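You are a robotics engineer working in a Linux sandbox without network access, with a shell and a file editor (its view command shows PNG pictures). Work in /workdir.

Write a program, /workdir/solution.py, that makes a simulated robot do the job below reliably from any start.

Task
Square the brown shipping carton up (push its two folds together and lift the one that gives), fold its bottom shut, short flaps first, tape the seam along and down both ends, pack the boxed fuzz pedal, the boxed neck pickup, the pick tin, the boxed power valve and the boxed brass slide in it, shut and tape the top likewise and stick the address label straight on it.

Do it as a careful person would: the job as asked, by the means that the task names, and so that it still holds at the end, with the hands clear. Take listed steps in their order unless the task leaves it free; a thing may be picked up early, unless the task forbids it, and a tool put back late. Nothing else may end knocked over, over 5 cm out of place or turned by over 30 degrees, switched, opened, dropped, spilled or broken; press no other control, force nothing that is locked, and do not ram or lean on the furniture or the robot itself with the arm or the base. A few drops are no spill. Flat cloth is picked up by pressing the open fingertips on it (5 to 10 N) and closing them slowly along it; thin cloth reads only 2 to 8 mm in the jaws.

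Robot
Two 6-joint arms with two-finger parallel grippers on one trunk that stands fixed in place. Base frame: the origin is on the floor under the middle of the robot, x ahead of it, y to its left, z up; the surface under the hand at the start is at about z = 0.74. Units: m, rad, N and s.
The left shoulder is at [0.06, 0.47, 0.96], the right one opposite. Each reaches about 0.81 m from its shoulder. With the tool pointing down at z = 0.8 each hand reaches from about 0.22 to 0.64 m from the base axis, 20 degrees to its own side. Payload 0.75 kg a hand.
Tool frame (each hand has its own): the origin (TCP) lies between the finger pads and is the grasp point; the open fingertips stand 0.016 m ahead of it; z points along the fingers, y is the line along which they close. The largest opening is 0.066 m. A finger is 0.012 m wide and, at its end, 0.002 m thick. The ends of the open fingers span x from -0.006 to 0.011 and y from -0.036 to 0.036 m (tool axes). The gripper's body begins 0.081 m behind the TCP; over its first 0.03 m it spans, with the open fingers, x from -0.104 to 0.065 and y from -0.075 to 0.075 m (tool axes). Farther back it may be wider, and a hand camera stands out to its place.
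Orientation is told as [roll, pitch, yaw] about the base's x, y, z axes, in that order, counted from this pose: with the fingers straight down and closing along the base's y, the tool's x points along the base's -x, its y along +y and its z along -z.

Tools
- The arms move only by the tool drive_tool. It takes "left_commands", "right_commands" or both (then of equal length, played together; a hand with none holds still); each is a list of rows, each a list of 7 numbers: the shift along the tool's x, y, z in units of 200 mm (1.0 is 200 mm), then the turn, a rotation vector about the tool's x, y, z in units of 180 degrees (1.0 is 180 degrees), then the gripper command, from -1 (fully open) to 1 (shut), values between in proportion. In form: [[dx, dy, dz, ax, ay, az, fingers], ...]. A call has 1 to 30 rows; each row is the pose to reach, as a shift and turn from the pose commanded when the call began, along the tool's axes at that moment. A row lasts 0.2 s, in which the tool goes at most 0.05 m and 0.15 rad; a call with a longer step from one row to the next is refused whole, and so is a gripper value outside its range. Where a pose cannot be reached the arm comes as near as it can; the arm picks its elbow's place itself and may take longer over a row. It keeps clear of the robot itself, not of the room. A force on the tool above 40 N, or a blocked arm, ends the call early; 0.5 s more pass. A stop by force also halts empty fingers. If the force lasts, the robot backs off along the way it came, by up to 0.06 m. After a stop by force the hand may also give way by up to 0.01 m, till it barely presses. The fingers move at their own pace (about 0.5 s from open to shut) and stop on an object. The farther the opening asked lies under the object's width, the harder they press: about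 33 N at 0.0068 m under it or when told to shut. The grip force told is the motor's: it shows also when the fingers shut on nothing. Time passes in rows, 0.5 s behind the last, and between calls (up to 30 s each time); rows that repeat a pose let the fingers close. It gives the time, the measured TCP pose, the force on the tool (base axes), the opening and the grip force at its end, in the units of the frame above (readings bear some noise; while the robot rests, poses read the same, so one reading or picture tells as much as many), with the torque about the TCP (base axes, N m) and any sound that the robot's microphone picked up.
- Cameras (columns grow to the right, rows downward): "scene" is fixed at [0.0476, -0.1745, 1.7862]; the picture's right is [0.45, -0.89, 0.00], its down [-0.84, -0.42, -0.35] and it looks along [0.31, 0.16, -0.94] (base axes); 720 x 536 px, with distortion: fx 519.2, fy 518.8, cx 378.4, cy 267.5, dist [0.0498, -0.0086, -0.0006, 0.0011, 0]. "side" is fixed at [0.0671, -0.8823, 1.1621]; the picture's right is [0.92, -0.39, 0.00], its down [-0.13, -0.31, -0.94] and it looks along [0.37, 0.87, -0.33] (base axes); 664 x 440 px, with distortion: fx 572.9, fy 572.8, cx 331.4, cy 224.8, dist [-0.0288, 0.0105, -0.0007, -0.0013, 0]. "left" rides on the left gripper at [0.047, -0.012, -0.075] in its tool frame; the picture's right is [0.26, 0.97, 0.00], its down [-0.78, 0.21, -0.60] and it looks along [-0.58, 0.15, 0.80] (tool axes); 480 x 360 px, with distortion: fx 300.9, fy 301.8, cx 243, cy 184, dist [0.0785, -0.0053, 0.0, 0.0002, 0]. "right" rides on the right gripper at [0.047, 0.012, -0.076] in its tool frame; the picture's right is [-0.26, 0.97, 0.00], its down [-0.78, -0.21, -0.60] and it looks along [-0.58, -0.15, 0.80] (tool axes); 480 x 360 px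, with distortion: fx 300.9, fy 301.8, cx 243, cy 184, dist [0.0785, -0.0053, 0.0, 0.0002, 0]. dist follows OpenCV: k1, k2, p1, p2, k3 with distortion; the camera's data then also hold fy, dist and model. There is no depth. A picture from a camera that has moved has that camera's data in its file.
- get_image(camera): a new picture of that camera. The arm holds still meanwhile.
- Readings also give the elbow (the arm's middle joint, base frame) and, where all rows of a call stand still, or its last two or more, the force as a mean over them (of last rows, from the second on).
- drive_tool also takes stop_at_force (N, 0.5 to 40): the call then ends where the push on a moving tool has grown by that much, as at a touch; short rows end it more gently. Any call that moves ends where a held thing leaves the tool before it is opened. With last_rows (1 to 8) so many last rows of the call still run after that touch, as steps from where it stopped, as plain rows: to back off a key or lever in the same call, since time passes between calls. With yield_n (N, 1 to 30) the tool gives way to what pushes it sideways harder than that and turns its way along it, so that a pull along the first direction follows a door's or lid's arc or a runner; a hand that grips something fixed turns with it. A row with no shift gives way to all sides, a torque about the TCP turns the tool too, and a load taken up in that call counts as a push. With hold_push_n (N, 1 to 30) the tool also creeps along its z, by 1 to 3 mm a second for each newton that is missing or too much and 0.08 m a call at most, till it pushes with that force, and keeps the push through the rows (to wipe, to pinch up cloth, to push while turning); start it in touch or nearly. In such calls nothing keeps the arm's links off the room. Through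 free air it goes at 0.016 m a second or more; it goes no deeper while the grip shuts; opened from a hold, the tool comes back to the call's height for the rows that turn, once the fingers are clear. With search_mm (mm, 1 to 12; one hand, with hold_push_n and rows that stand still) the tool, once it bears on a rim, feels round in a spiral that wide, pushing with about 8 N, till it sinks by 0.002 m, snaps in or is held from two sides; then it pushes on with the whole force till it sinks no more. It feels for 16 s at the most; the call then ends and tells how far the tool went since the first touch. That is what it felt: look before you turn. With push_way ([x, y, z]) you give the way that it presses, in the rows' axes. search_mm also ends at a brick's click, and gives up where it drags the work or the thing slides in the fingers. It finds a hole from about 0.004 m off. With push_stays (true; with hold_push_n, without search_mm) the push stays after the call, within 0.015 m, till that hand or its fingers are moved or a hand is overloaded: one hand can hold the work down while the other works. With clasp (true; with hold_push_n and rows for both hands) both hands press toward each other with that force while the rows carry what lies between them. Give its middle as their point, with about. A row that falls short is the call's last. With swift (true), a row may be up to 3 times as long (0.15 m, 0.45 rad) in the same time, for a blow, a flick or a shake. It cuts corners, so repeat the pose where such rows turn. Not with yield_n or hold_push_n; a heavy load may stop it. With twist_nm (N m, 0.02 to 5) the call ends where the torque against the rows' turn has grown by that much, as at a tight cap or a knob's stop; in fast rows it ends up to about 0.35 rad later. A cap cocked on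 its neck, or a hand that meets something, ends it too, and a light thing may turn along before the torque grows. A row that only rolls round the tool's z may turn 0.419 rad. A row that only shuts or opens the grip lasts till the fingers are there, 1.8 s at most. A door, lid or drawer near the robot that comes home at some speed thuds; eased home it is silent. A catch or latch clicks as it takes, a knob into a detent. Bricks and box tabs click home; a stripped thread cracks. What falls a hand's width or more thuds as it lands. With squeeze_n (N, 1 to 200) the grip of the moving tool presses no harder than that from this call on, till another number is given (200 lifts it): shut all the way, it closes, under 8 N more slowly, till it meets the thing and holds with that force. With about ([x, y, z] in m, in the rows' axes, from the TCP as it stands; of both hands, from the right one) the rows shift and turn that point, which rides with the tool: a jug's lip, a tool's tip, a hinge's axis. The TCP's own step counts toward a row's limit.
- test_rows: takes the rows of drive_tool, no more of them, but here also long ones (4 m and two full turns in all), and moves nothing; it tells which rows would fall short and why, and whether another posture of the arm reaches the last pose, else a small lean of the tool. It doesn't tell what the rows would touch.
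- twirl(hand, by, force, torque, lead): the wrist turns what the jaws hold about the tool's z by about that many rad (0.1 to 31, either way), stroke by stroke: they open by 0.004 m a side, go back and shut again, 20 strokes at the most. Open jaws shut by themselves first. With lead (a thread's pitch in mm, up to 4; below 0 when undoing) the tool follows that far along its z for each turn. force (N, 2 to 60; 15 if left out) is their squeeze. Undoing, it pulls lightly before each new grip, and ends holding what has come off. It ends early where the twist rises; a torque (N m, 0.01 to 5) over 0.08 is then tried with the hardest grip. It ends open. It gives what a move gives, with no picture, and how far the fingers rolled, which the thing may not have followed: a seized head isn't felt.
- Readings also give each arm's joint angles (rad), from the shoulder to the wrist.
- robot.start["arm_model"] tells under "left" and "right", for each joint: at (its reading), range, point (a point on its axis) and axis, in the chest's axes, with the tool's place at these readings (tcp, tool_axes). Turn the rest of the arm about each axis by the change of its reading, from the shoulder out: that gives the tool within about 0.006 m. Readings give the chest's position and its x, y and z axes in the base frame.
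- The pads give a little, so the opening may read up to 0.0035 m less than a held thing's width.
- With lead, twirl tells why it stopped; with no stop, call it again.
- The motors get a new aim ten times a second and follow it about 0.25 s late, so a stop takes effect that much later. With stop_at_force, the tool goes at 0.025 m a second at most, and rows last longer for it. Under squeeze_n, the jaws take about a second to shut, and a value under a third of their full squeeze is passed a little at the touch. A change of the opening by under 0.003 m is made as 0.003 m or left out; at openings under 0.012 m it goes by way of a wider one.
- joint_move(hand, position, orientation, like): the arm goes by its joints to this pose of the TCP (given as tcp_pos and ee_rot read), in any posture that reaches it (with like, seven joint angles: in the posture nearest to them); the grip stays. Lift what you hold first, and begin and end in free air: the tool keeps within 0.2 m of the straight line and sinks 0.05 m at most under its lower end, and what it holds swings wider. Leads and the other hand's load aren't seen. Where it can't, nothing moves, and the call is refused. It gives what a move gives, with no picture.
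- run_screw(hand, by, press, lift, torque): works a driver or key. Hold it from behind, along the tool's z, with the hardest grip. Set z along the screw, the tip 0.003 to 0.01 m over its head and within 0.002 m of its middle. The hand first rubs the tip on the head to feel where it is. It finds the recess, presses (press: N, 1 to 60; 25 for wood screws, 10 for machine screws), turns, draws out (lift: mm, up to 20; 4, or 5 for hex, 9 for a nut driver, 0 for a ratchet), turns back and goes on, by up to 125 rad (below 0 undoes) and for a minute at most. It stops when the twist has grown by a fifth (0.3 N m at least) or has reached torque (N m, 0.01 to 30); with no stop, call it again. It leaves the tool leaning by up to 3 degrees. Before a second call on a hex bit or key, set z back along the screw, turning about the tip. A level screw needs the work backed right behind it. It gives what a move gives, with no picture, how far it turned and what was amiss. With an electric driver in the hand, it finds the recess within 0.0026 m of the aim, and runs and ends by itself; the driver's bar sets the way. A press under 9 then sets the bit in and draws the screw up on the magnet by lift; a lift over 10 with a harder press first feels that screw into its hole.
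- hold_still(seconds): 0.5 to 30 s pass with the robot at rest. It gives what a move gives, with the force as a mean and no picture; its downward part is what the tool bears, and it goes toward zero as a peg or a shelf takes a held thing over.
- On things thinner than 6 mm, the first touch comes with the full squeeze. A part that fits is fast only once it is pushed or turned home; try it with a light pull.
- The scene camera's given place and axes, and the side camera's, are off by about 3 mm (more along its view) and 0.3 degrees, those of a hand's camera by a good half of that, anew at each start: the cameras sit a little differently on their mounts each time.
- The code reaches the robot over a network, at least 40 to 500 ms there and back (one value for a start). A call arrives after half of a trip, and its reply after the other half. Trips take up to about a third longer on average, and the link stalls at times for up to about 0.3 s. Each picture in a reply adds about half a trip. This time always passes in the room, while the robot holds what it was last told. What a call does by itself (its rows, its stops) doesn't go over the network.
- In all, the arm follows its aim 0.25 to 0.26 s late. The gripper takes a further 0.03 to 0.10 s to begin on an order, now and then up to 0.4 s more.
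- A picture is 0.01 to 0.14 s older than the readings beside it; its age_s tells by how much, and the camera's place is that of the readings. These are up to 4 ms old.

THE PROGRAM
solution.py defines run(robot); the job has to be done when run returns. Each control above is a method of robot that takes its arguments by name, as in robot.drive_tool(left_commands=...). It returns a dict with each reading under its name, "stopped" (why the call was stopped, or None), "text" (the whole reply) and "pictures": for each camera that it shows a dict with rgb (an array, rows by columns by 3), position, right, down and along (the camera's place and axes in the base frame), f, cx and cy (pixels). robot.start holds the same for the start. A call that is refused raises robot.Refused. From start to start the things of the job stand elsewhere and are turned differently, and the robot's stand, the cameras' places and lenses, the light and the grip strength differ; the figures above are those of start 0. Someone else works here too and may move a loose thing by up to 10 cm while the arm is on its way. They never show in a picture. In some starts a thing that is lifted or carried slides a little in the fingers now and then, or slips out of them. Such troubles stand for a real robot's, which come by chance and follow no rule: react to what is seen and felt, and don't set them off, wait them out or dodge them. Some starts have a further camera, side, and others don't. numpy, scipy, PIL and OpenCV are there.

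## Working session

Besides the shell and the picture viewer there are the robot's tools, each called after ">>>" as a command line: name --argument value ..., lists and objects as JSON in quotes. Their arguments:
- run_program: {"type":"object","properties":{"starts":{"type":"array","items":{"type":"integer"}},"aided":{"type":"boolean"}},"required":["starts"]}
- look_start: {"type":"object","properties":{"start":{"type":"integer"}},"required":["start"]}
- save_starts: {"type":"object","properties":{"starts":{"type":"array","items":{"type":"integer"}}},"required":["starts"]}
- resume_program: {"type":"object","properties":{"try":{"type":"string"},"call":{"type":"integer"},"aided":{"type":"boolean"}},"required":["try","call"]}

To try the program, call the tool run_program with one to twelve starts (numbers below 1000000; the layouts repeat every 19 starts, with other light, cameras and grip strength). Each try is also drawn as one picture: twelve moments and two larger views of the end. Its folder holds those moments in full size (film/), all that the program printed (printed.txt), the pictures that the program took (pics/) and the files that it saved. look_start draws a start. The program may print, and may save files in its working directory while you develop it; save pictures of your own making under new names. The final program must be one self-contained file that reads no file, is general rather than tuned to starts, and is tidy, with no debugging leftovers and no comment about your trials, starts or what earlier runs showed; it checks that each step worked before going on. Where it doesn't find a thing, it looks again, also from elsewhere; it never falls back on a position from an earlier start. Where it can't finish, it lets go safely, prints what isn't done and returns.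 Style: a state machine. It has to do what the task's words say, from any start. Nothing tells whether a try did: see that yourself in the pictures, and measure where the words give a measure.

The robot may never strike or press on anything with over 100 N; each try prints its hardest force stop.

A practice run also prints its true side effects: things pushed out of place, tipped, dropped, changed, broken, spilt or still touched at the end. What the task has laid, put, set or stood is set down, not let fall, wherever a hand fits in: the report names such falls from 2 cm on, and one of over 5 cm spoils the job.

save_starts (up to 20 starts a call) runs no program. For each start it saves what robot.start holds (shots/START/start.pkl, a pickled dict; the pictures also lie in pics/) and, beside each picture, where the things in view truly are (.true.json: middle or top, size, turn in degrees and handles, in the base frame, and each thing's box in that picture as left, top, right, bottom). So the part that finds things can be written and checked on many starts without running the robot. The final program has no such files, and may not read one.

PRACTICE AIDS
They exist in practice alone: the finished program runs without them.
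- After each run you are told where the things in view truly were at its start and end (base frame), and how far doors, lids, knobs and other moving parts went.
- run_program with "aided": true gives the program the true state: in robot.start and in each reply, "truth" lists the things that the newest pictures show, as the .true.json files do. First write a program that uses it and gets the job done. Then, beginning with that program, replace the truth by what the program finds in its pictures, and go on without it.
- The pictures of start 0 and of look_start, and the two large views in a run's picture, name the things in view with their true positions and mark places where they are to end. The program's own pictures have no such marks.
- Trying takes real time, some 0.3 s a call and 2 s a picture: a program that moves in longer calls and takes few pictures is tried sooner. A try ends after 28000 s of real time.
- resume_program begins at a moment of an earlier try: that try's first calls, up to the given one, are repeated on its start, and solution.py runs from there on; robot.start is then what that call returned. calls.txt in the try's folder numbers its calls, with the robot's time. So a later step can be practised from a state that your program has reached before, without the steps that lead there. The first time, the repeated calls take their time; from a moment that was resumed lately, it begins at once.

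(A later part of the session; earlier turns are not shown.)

```bash
cd /workdir; cat src/h_job.py src/i_run.py
```

```text
# ---------------------------------------------------------------- the job

LOOK_ROUND = [(0.34, -0.69, 2.46, 0.05, 1.23, -0.14), (-0.04, -0.39, 2.25, 0.02, 1.01, -1.54),
              (0.36, 0.27, 1.58, 0.19, 1.40, -1.08), (0.69, 0.16, 1.85, -0.58, 0.58, -0.18),
              (0.64, 0.21, 1.73, 0.55, 0.67, 0.37), (0.79, 0.23, 1.62, -0.13, 0.88, 0.36),
              (1.15, -0.07, 2.02, -0.27, 1.49, 1.00), (1.09, -0.05, 1.94, -0.29, 1.02, 2.39),
              (0.93, -0.33, 2.17, -0.02, 1.04, 1.65)]
TAPING_YAW = 65 * DEG
# Where each of the goods goes in the carton: across, along, and on which other one.
PACKING = {"pickup": (-0.026, 0.040, None), "slide": (-0.024, -0.050, None), "pedal": (0.031, 0.025, None),
           "valve": (-0.028, 0.040, "pickup"), "tin": (0.028, 0.025, "pedal")}


def down(**forces):
    return {side: -Z * force for side, force in forces.items()}


class Job:
    """The state machine: each state does one step and returns the next state."""

    def __init__(self, robot):
        self.body = Body(robot)
        self.left, self.right = self.body.left, self.body.right
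        self.sight = Sight(self.body)
        self.end = "bottom"
        self.to_pack = list(PACKING)
        self.tray = self.spot = self.packing_spot = self.carton = self.gun = None

    def watch(self):
        """Brings both hands up to where their cameras look at the work spot from either side."""
        target = vec(*self.spot, 0.8) if self.carton is None else self.carton[:3, 3].clip(None, (9, 9, 0.86))
        self.body.swing(*(arm.peering(leaning(arm.sign * Y, 25, arm.sign * X), target, 0.47 - (target[2] - TABLE) / 5)
                          for arm in (self.left, self.right)), openings=dict(left=OPENING, right=OPENING))

    def standing(self):
        self.watch()
        self.carton = self.sight.standing(self.carton)
        return self.carton

    # ------------------------------------------------------------ erecting

    def survey(self):
        body = self.body
        body.swing(*(leaning(Y, 0, Y, (0.27, sign * 0.58, 1.06)) for sign in (1, -1)),
                   openings=dict(left=OPENING, right=OPENING))
        views = [body.look("scene")]
        for angles in LOOK_ROUND:
            body.swing(vec(*angles), vec(*angles))
            views += [body.look(side) for side in SIDES]
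        self.agreed = calibrate(body, views)
        self.tray, self.gun = self.sight.tray(views), self.sight.gun(None)
        x, y = self.tray[:2, 3]
        self.spot = vec(max(0.38, x - 0.06), np.clip(0, y - 0.375, y - 0.255))
        self.packing_spot = vec(max(0.335, x - 0.11), min(0.06, y - 0.23))
        return self.centre

    def centre(self):
        """Slides the flat carton to the middle between the tray and the tape gun."""
        body = self.body
        self.watch()
        flat = self.carton = self.sight.flat(self.carton)
        x, y = self.tray[:2, 3]
        goal = flat_frame(max(0.325, x - 0.09), y - 0.305, TABLE, 0)
        miss = inv(goal) @ flat
        if abs(miss[0, 3]) < 0.015 and abs(miss[1, 3]) < 0.005 and abs(yaw_of(miss)) < 3 * DEG:
            return self.square

        def on_top(carton, lift=0.0):
            return [leaning(sign * Y, 24, Y, apply(carton, (0, sign * 0.115, 0.009 + lift))) for sign in (1, -1)]

        body.swing(*on_top(flat, 0.09), openings=dict(left=0, right=0))
        body.both(on_top(flat, 0.02), free=True)
        body.both(on_top(flat), speed=0.05, rows=4, pushes=down(left=4, right=4))
        body.both(*(on_top(blend(flat, goal, t)) for t in (0.25, 0.5, 0.75, 1)), speed=0.08,
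                  pushes=down(left=4, right=4))
        body.both(on_top(goal, 0.02), on_top(goal, 0.09), free=True)
        self.carton = goal
        return self.centre

    def square(self):
        """Pushes the folds together, lifts the right one, and leans the tube over so that it stays square."""
        body = self.body
        flat = self.carton @ frame((np.clip(self.gun[0, 3] - 0.042 - self.carton[0, 3], -0.035, 0), 0, 0))
        along, fork = flat[:3, 1], 0.026

        def hands(y_left, z_left, y_right, z_right, opening=0.0, lean=22):
            return flat @ at_fold(y_left, z_left, lean), flat @ at_fold(y_right, z_right, -15, opening)

        def apart(by, z):
            return hands(FLAT + by, z, -FLAT - by, z)

        body.swing(*apart(0.01, 0.12), openings=dict(left=0, right=0))
        body.both(apart(0.01, 0.06), free=True)
        body.both(apart(0.01, 0.012), speed=0.1, free=True)
        body.both(apart(0.01, -0.003), speed=0.03)
        low, high = self.left.tip[2] - TABLE + 0.0025, self.right.tip[2] - TABLE + 0.0078
        body.both(hands(FLAT + 0.01, low + 0.004, -FLAT - 0.01, high + 0.012), speed=0.05, free=True)
        body.both(hands(FLAT + 0.008, low + 0.003, -FLAT - 0.007, high + 0.008, fork), speed=0.05, free=True,
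                  openings=dict(right=fork))
        body.both(hands(FLAT + 0.007, low, -FLAT - 0.006, high, fork), speed=0.02, free=True)
        body.settle(0.0007)
        fork = self.right.opening
        body.both(hands(FLAT - 0.002, low, -FLAT + 0.006, high, fork), speed=0.02)
        y_left = apply(inv(flat), self.left.tip)[1]
        y_right = apply(inv(flat) @ self.right.pose, (0, -fork / 2, TIP))[1]
        for angle, force in ((2, 8), (4, 15), (7, 17), (11, 17), (16, 14), (23, 11), (32, 8), (45, 6),
                             (60, 5), (75, 4), (90, 4)):
            cos, sin = np.cos(angle * DEG), np.sin(angle * DEG)
            inward, downward = unit(vec(0.2 + 0.14 * cos, 0.14 * sin)) * force
            body.both(hands(y_left - 0.12 * (1 - cos), low + np.interp(angle, (7, 32), (0, 0.004)),
                            y_right + 0.02 * (1 - cos), high + 0.14 * sin - 0.005,
                            fork, np.interp(angle, (55, 88), (22, 43))), speed=0.08, rows=3,
                      pushes=dict(left=-along * inward, right=along * inward - Z * downward))
        top = flat @ at_fold(y_right + 0.02, high + 0.139, 4, fork)
        body.line(right=top, rows=5, pushes=dict(right=along - Z * 7))
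        body.line(left=[shifted(self.left.aim, along * 0.02 + Z * 0.03), shifted(self.left.aim, along * 0.09 + Z * 0.2)],
                  free=True)

        def over(angle):
            hand = turned(top, flat[:3, 0] * (angle - 88) * DEG / 2, apply(top, Z * TIP))
            return shifted(hand, 0.14 * (along * (np.cos(88 * DEG) - np.cos(angle * DEG)) + Z * (np.sin(angle * DEG) - 1)))

        body.line(right=[over(94), over(100)], speed=0.06, pushes=dict(right=along * 2 - Z * 3))
        body.line(right=[over(angle) for angle in range(106, 137, 6)], speed=0.06, pushes=dict(right=along * 2 - Z * 3))
        body.line(right=[shifted(self.right.pose, Z * 0.03 - along * 0.02),
                         shifted(self.right.pose, Z * 0.09 - along * 0.1)], speed=0.05)
        self.carton = self.carton @ frame((0, y_left - 0.12 - LONG - BOARD, 0))
        return self.stand_up

    def tip_over(self, core, outline, point, opening, roll, turn, spot):
        """Clasps the carton by its ends, gives it a quarter turn about its seam and sets it down at a spot."""
        body = self.body
        goal = flat_frame(*spot, TABLE, 0)

        def hands(pose, out=0.0, lift=0.0):
            return [shifted(pose @ hand, Z * lift) for hand in prongs(point, roll, out)]

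        def tipped(share):
            pose = blend(core, goal, share) @ frame(axes=rot(Y * turn * DEG * share))
            return shifted(pose, Z * (TABLE - apply(pose, outline)[:, 2].min()))

        def squeeze(pose, force):
            return dict(left=-pose[:3, 1] * force, right=pose[:3, 1] * force)

        body.swing(*(arm.posture(hand, -1) for arm, hand in zip((self.left, self.right), hands(core, 0.09, 0.2))),
                   openings=dict(left=opening, right=opening))
        body.both(hands(core, 0.045, 0.1), free=True)
        body.both(hands(core, 0.022), free=True)
        body.settle()
        body.both(hands(core), speed=0.03, pushes=squeeze(core, 2))
        body.both(hands(core), rows=3, pushes=squeeze(core, 6))
        body.both(*(hands(tipped(share), lift=0.015) for share in np.linspace(0, 1, 7)), pushes=squeeze(goal, 6))
        body.both(hands(tipped(1), lift=-0.002), speed=0.04, pushes=squeeze(goal, 6))
        body.both(hands(tipped(1), 0.02), speed=0.05, free=True)
        body.both(hands(tipped(1), 0.04, 0.03), hands(tipped(1), 0.09, 0.18), free=True)

    def stand_up(self):
        """Stands the squared tube on its top flaps."""
        self.watch()
        lying, slant = self.sight.lying(self.carton)
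        core = lying @ frame((0, -0.1 / np.tan(slant), WIDE + BOARD))
        outline = [(x * (DEEP + FLAP), 0, z * (WIDE + BOARD)) for x in (1, -1) for z in (1, -1)]
        self.tip_over(core, outline, vec(0, 0, 0.036), OPENING, -45, 90, self.spot)
        self.carton = flat_frame(*self.spot, RIMS["bottom"], 0)
        return self.fold

    def lay_down(self):
        """Lays the carton on its side, the taped bottom toward the robot."""
        core = self.standing() @ frame((0, 0, -DEEP))
        outline = [(x * (WIDE + BOARD), 0, z) for x in (1, -1) for z in (DEEP + BOARD, -DEEP - FLAP)]
        self.tip_over(core, outline, vec(0.039, 0, 0), OPENING, 45, -90, self.spot)
        self.carton = flat_frame(*self.spot, TABLE, 0)
        return self.set_upright

    def set_upright(self):
        self.watch()
        core = self.sight.lying(self.carton)[0] @ frame((0, 0, WIDE + BOARD))
        outline = [(x, 0, z * (WIDE + BOARD)) for x in (-DEEP - BOARD, DEEP + FLAP) for z in (1, -1)]
        self.tip_over(core, outline, vec(0.033, 0, 0.047), 0.044, 60, -90, self.packing_spot)
        self.end, self.carton = "top", flat_frame(*self.packing_spot, RIMS["top"], 0)
        return self.spread

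    # ------------------------------------------------------------ closing

    def fold(self):
        """Folds the short flaps in, then the near long flap and the far one over them."""
        body, stand = self.body, self.standing()
        across, along = stand[:3, 0], stand[:3, 1]
        near, far = self.sight.long_flaps
        most = 120 if self.end == "bottom" else 105

        def move(left=(), right=(), **options):
            body.line(*([stand @ hand for hand in path] or None for path in (left, right)), **options)

        def short_flaps(angle, radius, lift=0.0):
            return [stand @ on_short_flap(sign, angle, radius, lift) for sign in (1, -1)]

        body.swing(*(shifted(hand, Z * 0.05) for hand in short_flaps(0, 0.055, 0.08)), openings=dict(left=0, right=0))
        body.both(short_flaps(0, 0.055, 0.03), free=True)
        body.settle()
        body.both(*(short_flaps(angle, 0.055 - angle / 8000) for angle in np.linspace(0, most, 9)), speed=0.08,
                  pushes=down(left=3, right=3))
        move([on_short_flap(1, 90, 0.045, 0.002), on_short_flap(1, 55, 0.05, 0.02)],
             [on_short_flap(-1, most - 12, 0.042)], speed=0.12, pushes=down(right=3))

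        aside = max(0, FLAP * np.sin(-near * DEG) - 0.007)
        move([shifted(on_short_flap(1, 55, 0.05, 0.02), Y * 0.06), shifted(straddling(0, 0.05, 0, aside), Y * 0.07),
              straddling(0, 0.045 - aside / 6, 0, aside)], openings=dict(left=0.03), free=True)
        body.settle(sides=["left"])
        if aside:
            move([straddling(0, 0.048)], speed=0.06)
        move([straddling(0, -0.007)], speed=0.06, pushes=down(left=4))
        move([straddling(12, -0.007), straddling(25, -0.007)], speed=0.08, openings=dict(left=[0.02, 0.014]),
             pushes=down(left=4))
        move([straddling(27, -0.006)], rows=5, openings=dict(left=0), pushes=down(left=4), squeeze_n=20)
        move([straddling(40, -0.006), straddling(52, -0.006)], speed=0.08, pushes=down(left=4))

        move(right=[on_short_flap(-1, 90, 0.042, 0.01), shifted(on_short_flap(-1, 90, 0.042, 0.07), -Y * 0.03),
                    on_near_flap(48, 0.05, -0.1), on_near_flap(48, 0.035)], openings=dict(right=0.028), free=True)
        body.settle(sides=["right"])
        move(right=[on_near_flap(48, 0.003)], speed=0.05)
        move(right=[on_near_flap(50)], rows=4, openings=dict(right=0.014), pushes=down(right=4))
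        move([straddling(50, -0.006, aside=0.006)], rows=4, openings=dict(left=0.02))
        move([straddling(50, -0.006, 0.09, 0.003)], speed=0.06)
        move(right=[on_near_flap(angle) for angle in (60, 70, 80, 92)], speed=0.06, pushes=down(right=8))

        holding = touching(leaning(Y, 25, Y, (-0.035, 0.045, 0)), Z)
        body.line(left=[shifted(self.left.aim, Z * 0.04), stand @ shifted(holding, Z * 0.04)], openings=dict(left=0),
                  free=True)
        body.settle(sides=["left"])
        move([holding], speed=0.06, pushes=down(left=8))
        body.line(right=[shifted(self.right.aim, Z * 0.09), stand @ on_far_flap(far - 8, 0.04),
                         stand @ on_far_flap(far - 8, 0.03)], openings=dict(right=0.05), free=True)
        body.settle(sides=["right"])
        move(right=[on_far_flap(far - 8)], speed=0.06)
        body.fingers(self.right, 0.028, rows=1)
        for angles, push in ((np.linspace(far, 30, 4), -across * 4), ((45, 60), -across * 3 - Z * 4), ((75, 90), -Z * 7)):
            move(right=[on_far_flap(angle) for angle in angles], speed=0.06, pushes=dict(right=push))
        move([shifted(holding, by) for by in ((-0.01, 0, 0.03), (-0.03, 0, 0.06), (0, 0.1, 0.1))],
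             [on_far_flap(60, 0.003), on_far_flap(40, 0.02), on_far_flap(40, 0.06, -0.14)], speed=0.1, free=True)
        return self.turn_to_tape

    def turn(self, yaw):
        """Turns the standing carton by two of its edges."""
        body, stand = self.body, self.standing()
        goal = flat_frame(*self.spot, RIMS[self.end], yaw)
        body.swing(*at_corners(stand, 0.025, 0.07), openings=dict(left=0.04, right=0.04))
        body.both(at_corners(stand, 0.025), free=True)
        body.settle()
        body.both(at_corners(stand, -0.001), speed=0.05)
        body.both(*(at_corners(blend(stand, goal, share), -0.001) for share in np.linspace(0, 1, 9)[1:]), speed=0.12)
        body.both(at_corners(goal, 0.02), at_corners(goal, 0.02, 0.09), free=True)
        self.carton = goal

    def turn_to_tape(self):
        self.turn(TAPING_YAW)
        return self.tape

    def turn_back(self):
        self.turn(0)
        return self.lay_down

    def take_gun(self):
        body = self.body
        body.swing(right=self.right.peering(self.gun @ GUN_GRIP, apply(self.gun, (0, 0, 0)), 0.3))
        self.gun = self.sight.gun(self.gun)
        grip = self.gun @ GUN_GRIP
        body.swing(right=shifted(grip, Z * 0.08), openings=dict(right=0.04))
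        body.settle(sides=["right"])
        body.line(right=grip, speed=0.08, free=True)
        body.settle(sides=["right"])
        body.fingers(self.right, 0, rows=5, squeeze_n=200)
        self.right.carry(4.0, apply(inv(GUN_GRIP), (0.02, 0, 0)), apply(inv(GUN_GRIP), ROLLER))
        body.line(right=[shifted(grip, by) for by in ((0.003, 0, 0.01), (0.025, 0, 0.04), (0.025, 0, 0.3))], speed=0.12,
                  holding=True)

    def return_gun(self):
        body, grip = self.body, self.gun @ GUN_GRIP
        body.swing(right=shifted(grip, (0.025, 0, 0.3)))
        body.line(right=[shifted(grip, (0.025, 0, 0.04)), shifted(grip, (0.003, 0, 0.015))], speed=0.12, holding=True)
        self.right.carry()
        body.line(right=grip, speed=0.04, rows=5)
        body.fingers(self.right, 0.04, rows=4)
        body.line(right=shifted(grip, Z * 0.2), speed=0.1, free=True)

    def tape(self):
        """Holds the flaps shut and runs the gun up the far end, along the seam and down the near end."""
        body, stand = self.body, self.standing()
        along = stand[:3, 1]
        end, top = LONG + 0.0015 + ROLLER_RADIUS, 0.0015 + ROLLER_RADIUS
        astride = stand @ touching(leaning(Y, 42, X, (0, 0.075, 0)), Z)
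        beside = stand @ touching(leaning(X, 38, Y, (0.057, 0.02, 0)), Z)
        body.swing(left=[shifted(astride, Z * 0.14 + along * 0.03), shifted(astride, Z * 0.07)],
                   openings=dict(left=OPENING))
        body.settle(sides=["left"])
        body.line(left=[shifted(astride, Z * 0.04), astride], speed=0.06, openings=dict(left=[OPENING, 0.04]),
                  pushes=down(left=8))
        self.take_gun()

        def roll(*places, push=Z * 0, speed=0.05, **options):
            body.line(right=[stand @ taping(*place) for place in places], pushes=dict(right=stand[:3, :3] @ push),
                      holding=True, speed=speed, **options)

        def lay(place, normal, way):
            """Presses the next stretch of tape on, harder and farther on till it is heard to come off the roll."""
            self.stretches += 1
            for force, on in ((4.5, 0), (5.5, 0.008), (7, 0.014), (8, -0.01), (10, 0.01)):
                if body.sounds.count("rip") >= self.stretches:
                    return
                roll(np.add(place, np.r_[way[1:] * on, 0, 0]), push=way * 1.5 - normal * force, rows=3)
            if body.sounds.count("rip") < self.stretches:
                raise Trouble("the tape does not take")

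        ready = shifted(stand @ taping(-0.14, 0.06 + RIMS["bottom"] - RIMS[self.end], 88), -stand[:3, 0] * 0.1)
        body.swing(right=self.right.posture(ready, -1))
        self.sight.held_gun(self.right.pose @ inv(GUN_GRIP))
        roll((-0.14, 0.02, 88), (-0.135, -0.045, 88), speed=0.12)
        body.sounds, self.stretches = [], 0
        for z in (-0.045, -0.015):
            lay((-end, z, 88, 0), -Y, Z)
        roll((-end - 0.004, 0, 88), (-end, top + 0.004, 86), (-0.1, top + 0.005, 85))
        for y in (-0.089, -0.059, -0.03, 0):
            lay((y, top, 75 - 100 * y, 0), Z, Y)
        body.line(left=shifted(astride, Z * 0.03 + along * 0.02), speed=0.06)
        body.swing(left=[shifted(astride, Z * 0.07 + along * 0.06 + stand[:3, 0] * 0.1),
                         shifted(beside, Z * 0.04 + stand[:3, 0] * 0.03)])
        body.line(left=shifted(beside, Z * 0.015), free=True)
        body.settle(sides=["left"])
        body.line(left=beside, speed=0.05, pushes=down(left=10))
        for y in (0.03, 0.059, 0.089):
            lay((y, top, 75 - 300 * y, 0), Z, Y)
        roll((0.1, top + 0.005, 42), (end + 0.002, top, 36), (end + 0.006, -0.008, 33, 8))
        for z in (-0.015, -0.043):
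            lay((end, z, 33, 8), Y, -Z)
        roll((0.14, -0.035, 35, 8), (0.15, 0.03, 45), (0.15, 0.1, 55), speed=0.1)
        body.line(left=[shifted(beside, Z * 0.04), shifted(beside, Z * 0.12 + stand[:3, 0] * 0.18)], free=True)
        roll((0.15, 0.1 + RIMS["bottom"] - RIMS[self.end], 55), speed=0.1)
        self.return_gun()
        return self.turn_back if self.end == "bottom" else self.label

    # ------------------------------------------------------------ packing

    def spread(self):
        """Bends the long top flaps outward, so that a hand fits in."""
        body, stand = self.body, self.standing()

        def flaps(angle, lift=0.0):
            return [stand @ inside_long_flap(sign, angle, lift) for sign in (1, -1)]

        body.swing(*(shifted(hand, Z * 0.06) for hand in flaps(0, 0.02)), openings=dict(left=0, right=0))
        body.both(flaps(0, 0.02), free=True)
        body.settle()
        body.both(*(flaps(-angle) for angle in np.linspace(0, 80, 7)), speed=0.08, pushes=down(left=3, right=3))
        body.both(flaps(-55), flaps(-30, 0.005), [shifted(hand, Z * 0.08) for hand in flaps(-20, 0.01)], speed=0.1,
                  free=True)
        return self.pack

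    def pack(self):
        """Takes the next of the goods from the tray and sets it down in the carton."""
        body, arm, stand = self.body, self.left, self.standing()
        name = self.to_pack[0]
        length, width, height = GOODS[name]
        x, y, under = PACKING[name]
        floor = TABLE + 0.006 + (GOODS[under][2] if under else 0)
        place = stand @ frame((x, y, floor + height - RIMS["top"]))
        grip = leaning(-np.sign(y) * Y, (abs(y) - 0.025) / 0.11 / DEG, np.sign(y) * X, (0, 0, -0.014))
        good = self.sight.good(name, self.tray)
        hands = [good @ flat_frame(0, 0, 0, yaw * DEG) @ grip for yaw in (90, -90)]
        postures = [arm.posture(hand) for hand in hands]
        hand = hands[int(np.argmax([-9 if q is None else min(arm.slack(q), 0.3) - 0.05 * abs(q[5]) for q in postures]))]
        if hand[0, 3] < 0.28 and abs(hand[0, 1]) > 0.7:
            hand = turned(hand, Y * 8 * DEG, apply(hand, Z * TIP))
        wide = min(OPENING, width + 0.018)
        body.swing(left=arm.peering(hand, good[:3, 3], 0.19))
        hand = self.sight.good(name, good, True) @ inv(good) @ hand
        body.line(left=shifted(hand, Z * 0.04), openings=dict(left=wide), free=True)
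        body.settle(sides=["left"])
        body.line(left=hand, speed=0.08, free=True)
        body.settle(sides=["left"])
        body.fingers(arm, 0, rows=6, squeeze_n=12)
        body.line(left=shifted(hand, Z * 0.08), holding=True)
        tilt = np.sign(x) * (0 if under else 9) * DEG
        hand = shifted(place @ frame(axes=rot(-Y * tilt)) @ grip, Z * (0.003 + abs(tilt) * width / 2))
        above = place @ shifted(turned(grip, -X * 8 * DEG, Z * 0), (-x / 2, 0, RIMS["top"] + FLAP + 0.015 - floor))
        body.swing(left=[shifted(above, Y * 0.2), above])
        body.line(left=shifted(hand, Z * 0.05), holding=True, free=True)
        body.line(left=hand, speed=0.06, holding=True)
        body.fingers(arm, min(OPENING, width + 0.009), rows=4)
        body.line(left=[shifted(hand, Z * 0.05), above], speed=0.1)
        self.to_pack.pop(0)
        return self.pack if self.to_pack else self.fold

    # ------------------------------------------------------------ labelling

    def label(self):
        """Takes the label from the feeder by its free corner and sticks it on the near flap."""
        body, stand = self.body, self.standing()
        x, y = self.tray[:2, 3]
        label = self.sight.label(flat_frame(x - 0.068, y - 0.722, FEEDER_TOP, 0))
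        beside = label @ shifted(under_label(0, 0.036), -Y * 0.022)
        body.swing(right=[shifted(beside, Z * 0.13), shifted(beside, Z * 0.05 - Y * 0.04)])
        label = self.sight.label(label)
        beside = label @ shifted(under_label(0, 0.036), -Y * 0.022)
        body.line(right=[shifted(beside, Z * 0.03), beside], speed=0.06, free=True, openings=dict(right=0.036))
        body.settle(sides=["right"])
        body.line(right=label @ under_label(0, 0.036), speed=0.03)
        body.line(right=[label @ under_label(8, 0.028), label @ under_label(15, 0.02)], speed=0.03, rows=4,
                  openings=dict(right=[0.028, 0.02]))
        body.line(right=label @ under_label(20, 0), rows=5, openings=dict(right=[0]), squeeze_n=200)
        body.line(right=[label @ under_label(42, 0), shifted(label @ under_label(42, 0), Z * 0.1)], speed=0.06,
                  holding=True)
        place = stand @ flat_frame(-0.036, 0, 0.001, -90 * DEG)
        hand = place @ at_label(-0.014, 0.003, 10)
        body.line(right=[shifted(blend(self.right.aim, hand, 0.5), Z * 0.1), shifted(hand, Z * 0.04)], holding=True,
                  free=True)
        body.settle(sides=["right"])
        seen = self.sight.held_label(shifted(place, Z * 0.037))
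        hand = place @ inv(flat_frame(*seen[:2, 3], place[2, 3] + 0.04, yaw_of(seen))) @ self.right.aim

        def thumbs(along, lift=0.0):
            toward = vec(-0.6, 0.8, 0)
            return place @ touching(leaning(toward, 30, np.cross(toward, Z), (along, 0, lift)), Z)

        body.swing(left=[shifted(thumbs(0.015, 0.12), Y * 0.08)], openings=dict(left=0.04))
        body.line(right=shifted(hand, Z * 0.02), speed=0.05, free=True, holding=True)
        body.settle(sides=["right"])
        body.line(right=hand, speed=0.03, holding=True)
        body.line(left=thumbs(0.015, 0.025), free=True)
        body.settle(sides=["left"])
        body.line(left=thumbs(0.015), speed=0.04, pushes=down(left=7))
        body.line(right=shifted(hand, Z * 0.007), rows=4, openings=dict(right=[0.016]))
        body.line(right=shifted(self.right.aim, -place[:3, 1] * 0.035), speed=0.03)
        body.line(right=shifted(self.right.aim, Z * 0.12 - place[:3, 1] * 0.05), free=True)
        for along in (-0.005, -0.025, -0.042, 0.028, 0.042):
            body.line(left=[shifted(self.left.aim, Z * 0.015), thumbs(along, 0.015)], speed=0.08)
            body.line(left=thumbs(along), speed=0.05, rows=3, pushes=down(left=7))
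        body.line(left=[shifted(self.left.aim, Z * 0.03), shifted(self.left.aim, Z * 0.1 + Y * 0.08)], speed=0.08)
        self.standing()
        return None


def run(robot):
    job = Job(robot)
    state = job.survey
    while state:
        state = state()
```

```bash
cd /workdir; cat exp/aid.py; cat build.py; cat ed.py; cat tr.py; cat vis.py
```

```text
import pickle,base64,zlib,traceback,os
STATE=None;FROM=None;UNTIL=None;TRUE=True;VERB=0
np.set_printoptions(precision=3,suppress=True,linewidth=200)
LOG=open('log.txt','w');NAMES=dict(pickup='boxed neck pickup',slide='boxed brass slide',pedal='boxed fuzz pedal',valve='boxed power valve',tin='pick tin')
def log(*a): print(*a,file=LOG);LOG.flush()
def say(*a): print(*a);log(*a)
def truth(r):
    t=r.get('truth',[]); t=t['things'] if isinstance(t,dict) else t
    return {o['name'].replace('brown shipping carton','c'):o for o in t}
def flaps(T): return ' '.join('%s=%.0f'%(k[2:].replace(' flap','').replace(' bottom','B').replace(' top','T').replace(' wall','W'),o['now']) for k,o in sorted(T.items()) if 'now' in o and abs(o['now'])>.6)
class Spy:
    def __init__(s,r): s.r=r;s.n=0;s.T={};s.start=r.start;s.Refused=r.Refused;s.t=r.start['time_s']
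    def get_image(s,camera):
        s.n+=1;r=s.r.get_image(camera=camera);s.T.update(truth(r));s.last=truth(r);return r
    def __getattr__(s,k):
        def f(**kw):
            r=getattr(s.r,k)(**kw);s.n+=1;s.t=r.get('time_s',s.t)
            if 'left_tcp_pos' in r:
                fr=[x for x in traceback.extract_stack() if x.name not in('f','play','line','both','swing','settle','fingers','move','roll')][-1]
                s.job.body.left.read(r);s.job.body.right.read(r)
                log('%3d %6.1f %s:%d'%(s.n,s.t,fr.name,fr.lineno),*['| %s%s e%s F%s g%.4f'%(a[0],m.tip,((m.tip-apply(m.aim,Z*TIP))*1e3).round().astype(int),m.force.round().astype(int),m.opening) for a,m in s.job.body.arms.items() if a+'_commands' in kw],r.get('heard',''),r['stopped'] or '')
                if VERB and fr.name in VERB.split() and not any(x.name in('settle','swing') for x in traceback.extract_stack()):
                    s.T={}
                    for c in s.cams: s.get_image(c)
                    c=s.T.get('c',{});log('      #%d'%s.n,flaps(s.T),'|',c.get('centre'),c.get('yaw'),c.get('tilt'))
            return r
        return f
def peek(job,tag='',cams=('scene','side')):
    R=job.body.robot;R.T={}
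    for c in cams:
        if c!='side' or 'side' in job.cams: R.get_image(c)
    c=R.T.get('c',{});say('  @',R.n,tag,flaps(R.T),'|',c.get('centre'),c.get('yaw'),c.get('tilt'));return R.T
def views_with_truth(sight,kind,cams=('scene','left','right'),guess=None):
    R=sight.body.robot;R.T={};V=[sight.body.look(c) for c in cams]
    if sight.side and len(cams)==3 and 'c' not in R.T: R.get_image('side')
    sight.known.update(R.T)
    if not os.environ.get('DRY'): pickle.dump(dict(kind=kind,views=[vars(v) for v in V],truth=R.T,guess=guess,q={s:(a.q+a.offset,a.opening) for s,a in sight.body.arms.items()}),open('see_%05d_%s.pkl'%(R.t*10,kind),'wb'))
    return R.T
def body_of(T):
    if 'c' in T: return T['c']
    o=T['c inside'];y=o['yaw']*DEG;p=np.array(o.get('top') or o['centre']);return dict(centre=list(p+.043*vec(-np.sin(y),np.cos(y),0)),yaw=o['yaw'])
def near_yaw(yaw,guess): return yaw_of(guess)+wrap(yaw-yaw_of(guess),np.pi)
def rack_of(T):
    w=[o['now'] for k,o in T.items() if k in('c left wall','c right wall')];return w[0]*DEG if w else np.pi/2
class TrueSight:
    known={}
    long_flaps=(0,0)
    def __init__(s,body): s.body=body;s.side='side' in body.robot.start['pictures']
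    def tray(s,views):
        T=s.known=s.body.robot.T;o=T.get('order tray');p=o['centre'][:2] if o else np.array(T['boxed fuzz pedal']['centre'][:2])-(.085,.035)
        if not os.environ.get('DRY'): pickle.dump(dict(kind='survey',views=[vars(v) for v in views],truth=T),open('see_survey.pkl','wb'))
        return flat_frame(*p,TABLE,0)
    def flat(s,guess):
        c=body_of(views_with_truth(s,'flat',guess=guess));F=flat_frame(*c['centre'][:2],TABLE,(c['yaw']+90)*DEG)@frame((0,-.07,0));log('  flat',F[:2,3],round(yaw_of(F)/DEG));return F
    def lying(s,guess):
        T=views_with_truth(s,'lying',guess=guess);c=T['c'];F=flat_frame(*c['centre'][:2],TABLE,near_yaw((c['yaw']+90)*DEG,guess));log('  lying',F[:2,3],round(yaw_of(F)/DEG),flaps(T),'off',(inv(guess)@F)[:2,3],c['centre'][2],c['tilt']);return F,rack_of(T)
    def standing(s,guess):
        T=views_with_truth(s,'standing',guess=guess);c=T['c'];F=flat_frame(*c['centre'][:2],guess[2,3],near_yaw((c['yaw']+90)*DEG,guess));up=guess[2,3]<.88
        r=rack_of(T);F=F@frame(.072*vec(np.sin(r)*(-1 if up else 1),-np.cos(r),0))
        e='top' if up else 'bottom';n=[T.get('c %s %s flap'%(k,e),{}).get('now',0) for k in(('back','front') if up else('front','back'))];s.long_flaps=tuple(min(0,v) for v in n)
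        log('  standing',F[:2,3],round(yaw_of(F)/DEG),flaps(T),'off',(inv(guess)@F)[:2,3],c['centre'][2],c['tilt']);return F
    def gun(s,guess):
        o=views_with_truth(s,'gun',('scene','right')).get('red tape gun') or s.known['red tape gun'];log('  gun',o['centre'],o['yaw'],o['tilt']);return flat_frame(*o['centre'][:2],.769,o['yaw']*DEG)
    def good(s,name,guess,near=False):
        o=(views_with_truth(s,'good_'+name,('left',),guess).get(NAMES[name]) if near else None) or s.known[NAMES[name]];F=flat_frame(*o['centre'][:2],o['foot_top_z'][1],o['yaw']*DEG)
        if near:
            F=flat_frame(*F[:3,3],near_yaw(yaw_of(F),guess))
            if gap(F,guess)[0]>.003: say('  MOVED',name,F[:3,3]-guess[:3,3])
        return F
    def held_gun(s,guess):
        o=views_with_truth(s,'heldgun',('scene','right'),guess).get('red tape gun');log('  heldgun',o,guess[:3,3]);return guess
    def label(s,guess):
        o=views_with_truth(s,'label',('scene','right')).get('address label') or s.known['address label'];return flat_frame(*o['centre'],(o['yaw']+90)*DEG)
    def held_label(s,guess):
        o=views_with_truth(s,'held',('scene','left'),guess).get('address label') or s.known['address label'];F=flat_frame(*o['centre'],(o['yaw']+90)*DEG);log('  held',o,(inv(guess)@F)[:3,3],yaw_of(inv(guess)@F)/DEG);return F
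def lab(job,tag,cams=('side','left')):
    R=job.body.robot;R.T={}
    for c in cams: R.get_image(c)
    o=R.T.get('address label',{});say('  @',R.n,tag,{k:v for k,v in o.items() if k in('centre','yaw','tilt','foot_top_z')},job.right.tip.round(3),job.right.opening)
def dump(job,state):
    b=job.body;R=b.robot;b.robot=None;rep=b.reply;b.reply=None
    d=dict(job={k:v for k,v in vars(job).items() if k not in('body','left','right','sight')},body={k:v for k,v in vars(b).items() if k not in('left','right','arms')},arms={s:vars(a) for s,a in b.arms.items()},sight={k:v for k,v in vars(job.sight).items() if k not in('body','views')},state=state,t=R.t)
    if not os.environ.get('DRY'): pickle.dump(d,open('st_%05d_%s.pkl'%(round(R.t*10),state),'wb'))
    b.robot=R;b.reply=rep
def load(R):
    d=pickle.loads(zlib.decompress(base64.b64decode(STATE)));job=Job.__new__(Job);b=job.body=Body.__new__(Body);vars(b).update(d['body']);b.robot=R;b.arms={}
    for s in SIDES:
        a=Arm.__new__(Arm);vars(a).update(d['arms'][s]);b.arms[s]=a;setattr(b,s,a);setattr(job,s,a)
    vars(job).update(d['job']);job.sight=Sight.__new__(Sight);vars(job.sight).update(d['sight']);job.sight.body=b;b.take(R.start);return job,d['state']
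def run(robot):
    global Sight
    if TRUE: Sight=TrueSight
    R=Spy(robot)
    if STATE: job,name=load(R)
    else: job,name=Job(R),'survey';job.cams=list(robot.start['pictures'])
    state=getattr(job,FROM or name);first=True;R.job=job;R.cams=[c for c in('scene','side') if c in job.cams]
    while state:
        dump(job,state.__name__)
        if UNTIL and not first and state.__name__ in UNTIL.split(): break
        log('==',state.__name__,R.t);first=False
        if os.environ.get('DRY'): robot.state=state.__name__;robot.job=job
        try: state=state()
        except Trouble as e:
            say('TROUBLE',e,[(x.name,x.lineno) for x in traceback.extract_tb(e.__traceback__)][1:3]);peek(job)
            if os.environ.get('DRY'): raise
            break
    if hasattr(job,'agreed') and not STATE: log('agreed',job.agreed,*[a.offset/DEG for a in job.body.arms.values()])
# build.py            -> final solution.py
# build.py aid [exp/x.py] [st=run/prefix] [FROM=.. UNTIL=.. TRUE=0]
import sys,glob,base64,zlib,pickle,os
s=''.join(open(f).read() for f in sorted(glob.glob('src/*.py')))
open('lib.py','w').write(s)
if len(sys.argv)>1:
    s+='\n'+open('exp/aid.py').read()
    for a in sys.argv[2:]:
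        if a.startswith('st='):
            r,n=a[3:].split('/');f=sorted(glob.glob('runs/%s/st_*%s*.pkl'%(r.replace(':','_start') if ':' in r else r+'*',n)))[0];d=pickle.load(open(f,'rb'))
            s+='\nSTATE=%r\n'%base64.b64encode(zlib.compress(open(f,'rb').read()))
            calls=[l.split() for l in open(os.path.dirname(f)+'/calls.txt')]
            print(f,'-> resume',os.path.basename(os.path.dirname(f)),'call',[c[0] for c in calls if abs(float(c[1])-d['t'])<.051 and c[3]!='get_image'])
        elif '=' in a:
            k,v=a.split('=');s+='\n%s=%r\n'%(k,int(v) if v.isdigit() else v)
        else: s+='\n'+open(a).read()
open('solution.py','w').write(s)
def sub(f,*pairs):
    s=open(f).read()
    for a,b in zip(pairs[::2],pairs[1::2]):
        assert s.count(a)==1,(s.count(a),a)
        s=s.replace(a,b)
    open(f,'w').write(s)
J='src/h_job.py';P='src/g_poses.py';B='src/b_arm.py';S='src/f_sight.py';AID='exp/aid.py'
# tr.py run [from_call] : compact trace with truth lines
import sys,re,glob
L=open(glob.glob('runs/%s*/log.txt'%sys.argv[1].replace(':','_start'))[0]).read().split('\n');a=int(sys.argv[2]) if len(sys.argv)>2 else 0;b=int(sys.argv[3]) if len(sys.argv)>3 else 9999
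for p,l in zip(L,L[1:]):
    if l.startswith('      #') and a<=int(l.split()[0][1:])<=b:
        print(re.sub(r' +',' ',re.sub(r'0\.(\d)',r'.\1',' '.join(p.split()[2:])+' '+re.sub(r' (back|right)W=\d+','',l.strip())))[:190])
# helpers for offline vision work
import pickle,glob,sys,os,json,time
from lib import *
import lib
np.set_printoptions(precision=3,suppress=True,linewidth=200)
def mkview(d):
    v=View.__new__(View);vars(v).update(d);return v
def see(f):
    d=pickle.load(open(f,'rb'));d['views']=[mkview(v) for v in d['views']];return d
def patch(v,c,r=.17,size=330,img=None):
    p=v.project(np.array(c));s=v.focal[0]*r/norm(v.pose[:3,3]-c);k=size/2/s
    M=np.array([[k,0,size/2-k*p[0]],[0,k,size/2-k*p[1]]]);return cv2.warpAffine(v.rgb if img is None else img,M,(size,size),flags=cv2.INTER_CUBIC),M
def sheet(ims,cols,f='v/a.png'):
    h=max(i.shape[0] for i in ims);w=max(i.shape[1] for i in ims);S=np.zeros((h*((len(ims)+cols-1)//cols),w*cols,3),np.uint8)
    for k,i in enumerate(ims): S[k//cols*h:k//cols*h+i.shape[0],k%cols*w:k%cols*w+i.shape[1]]=i
    cv2.imwrite(f,S[...,::-1])
```

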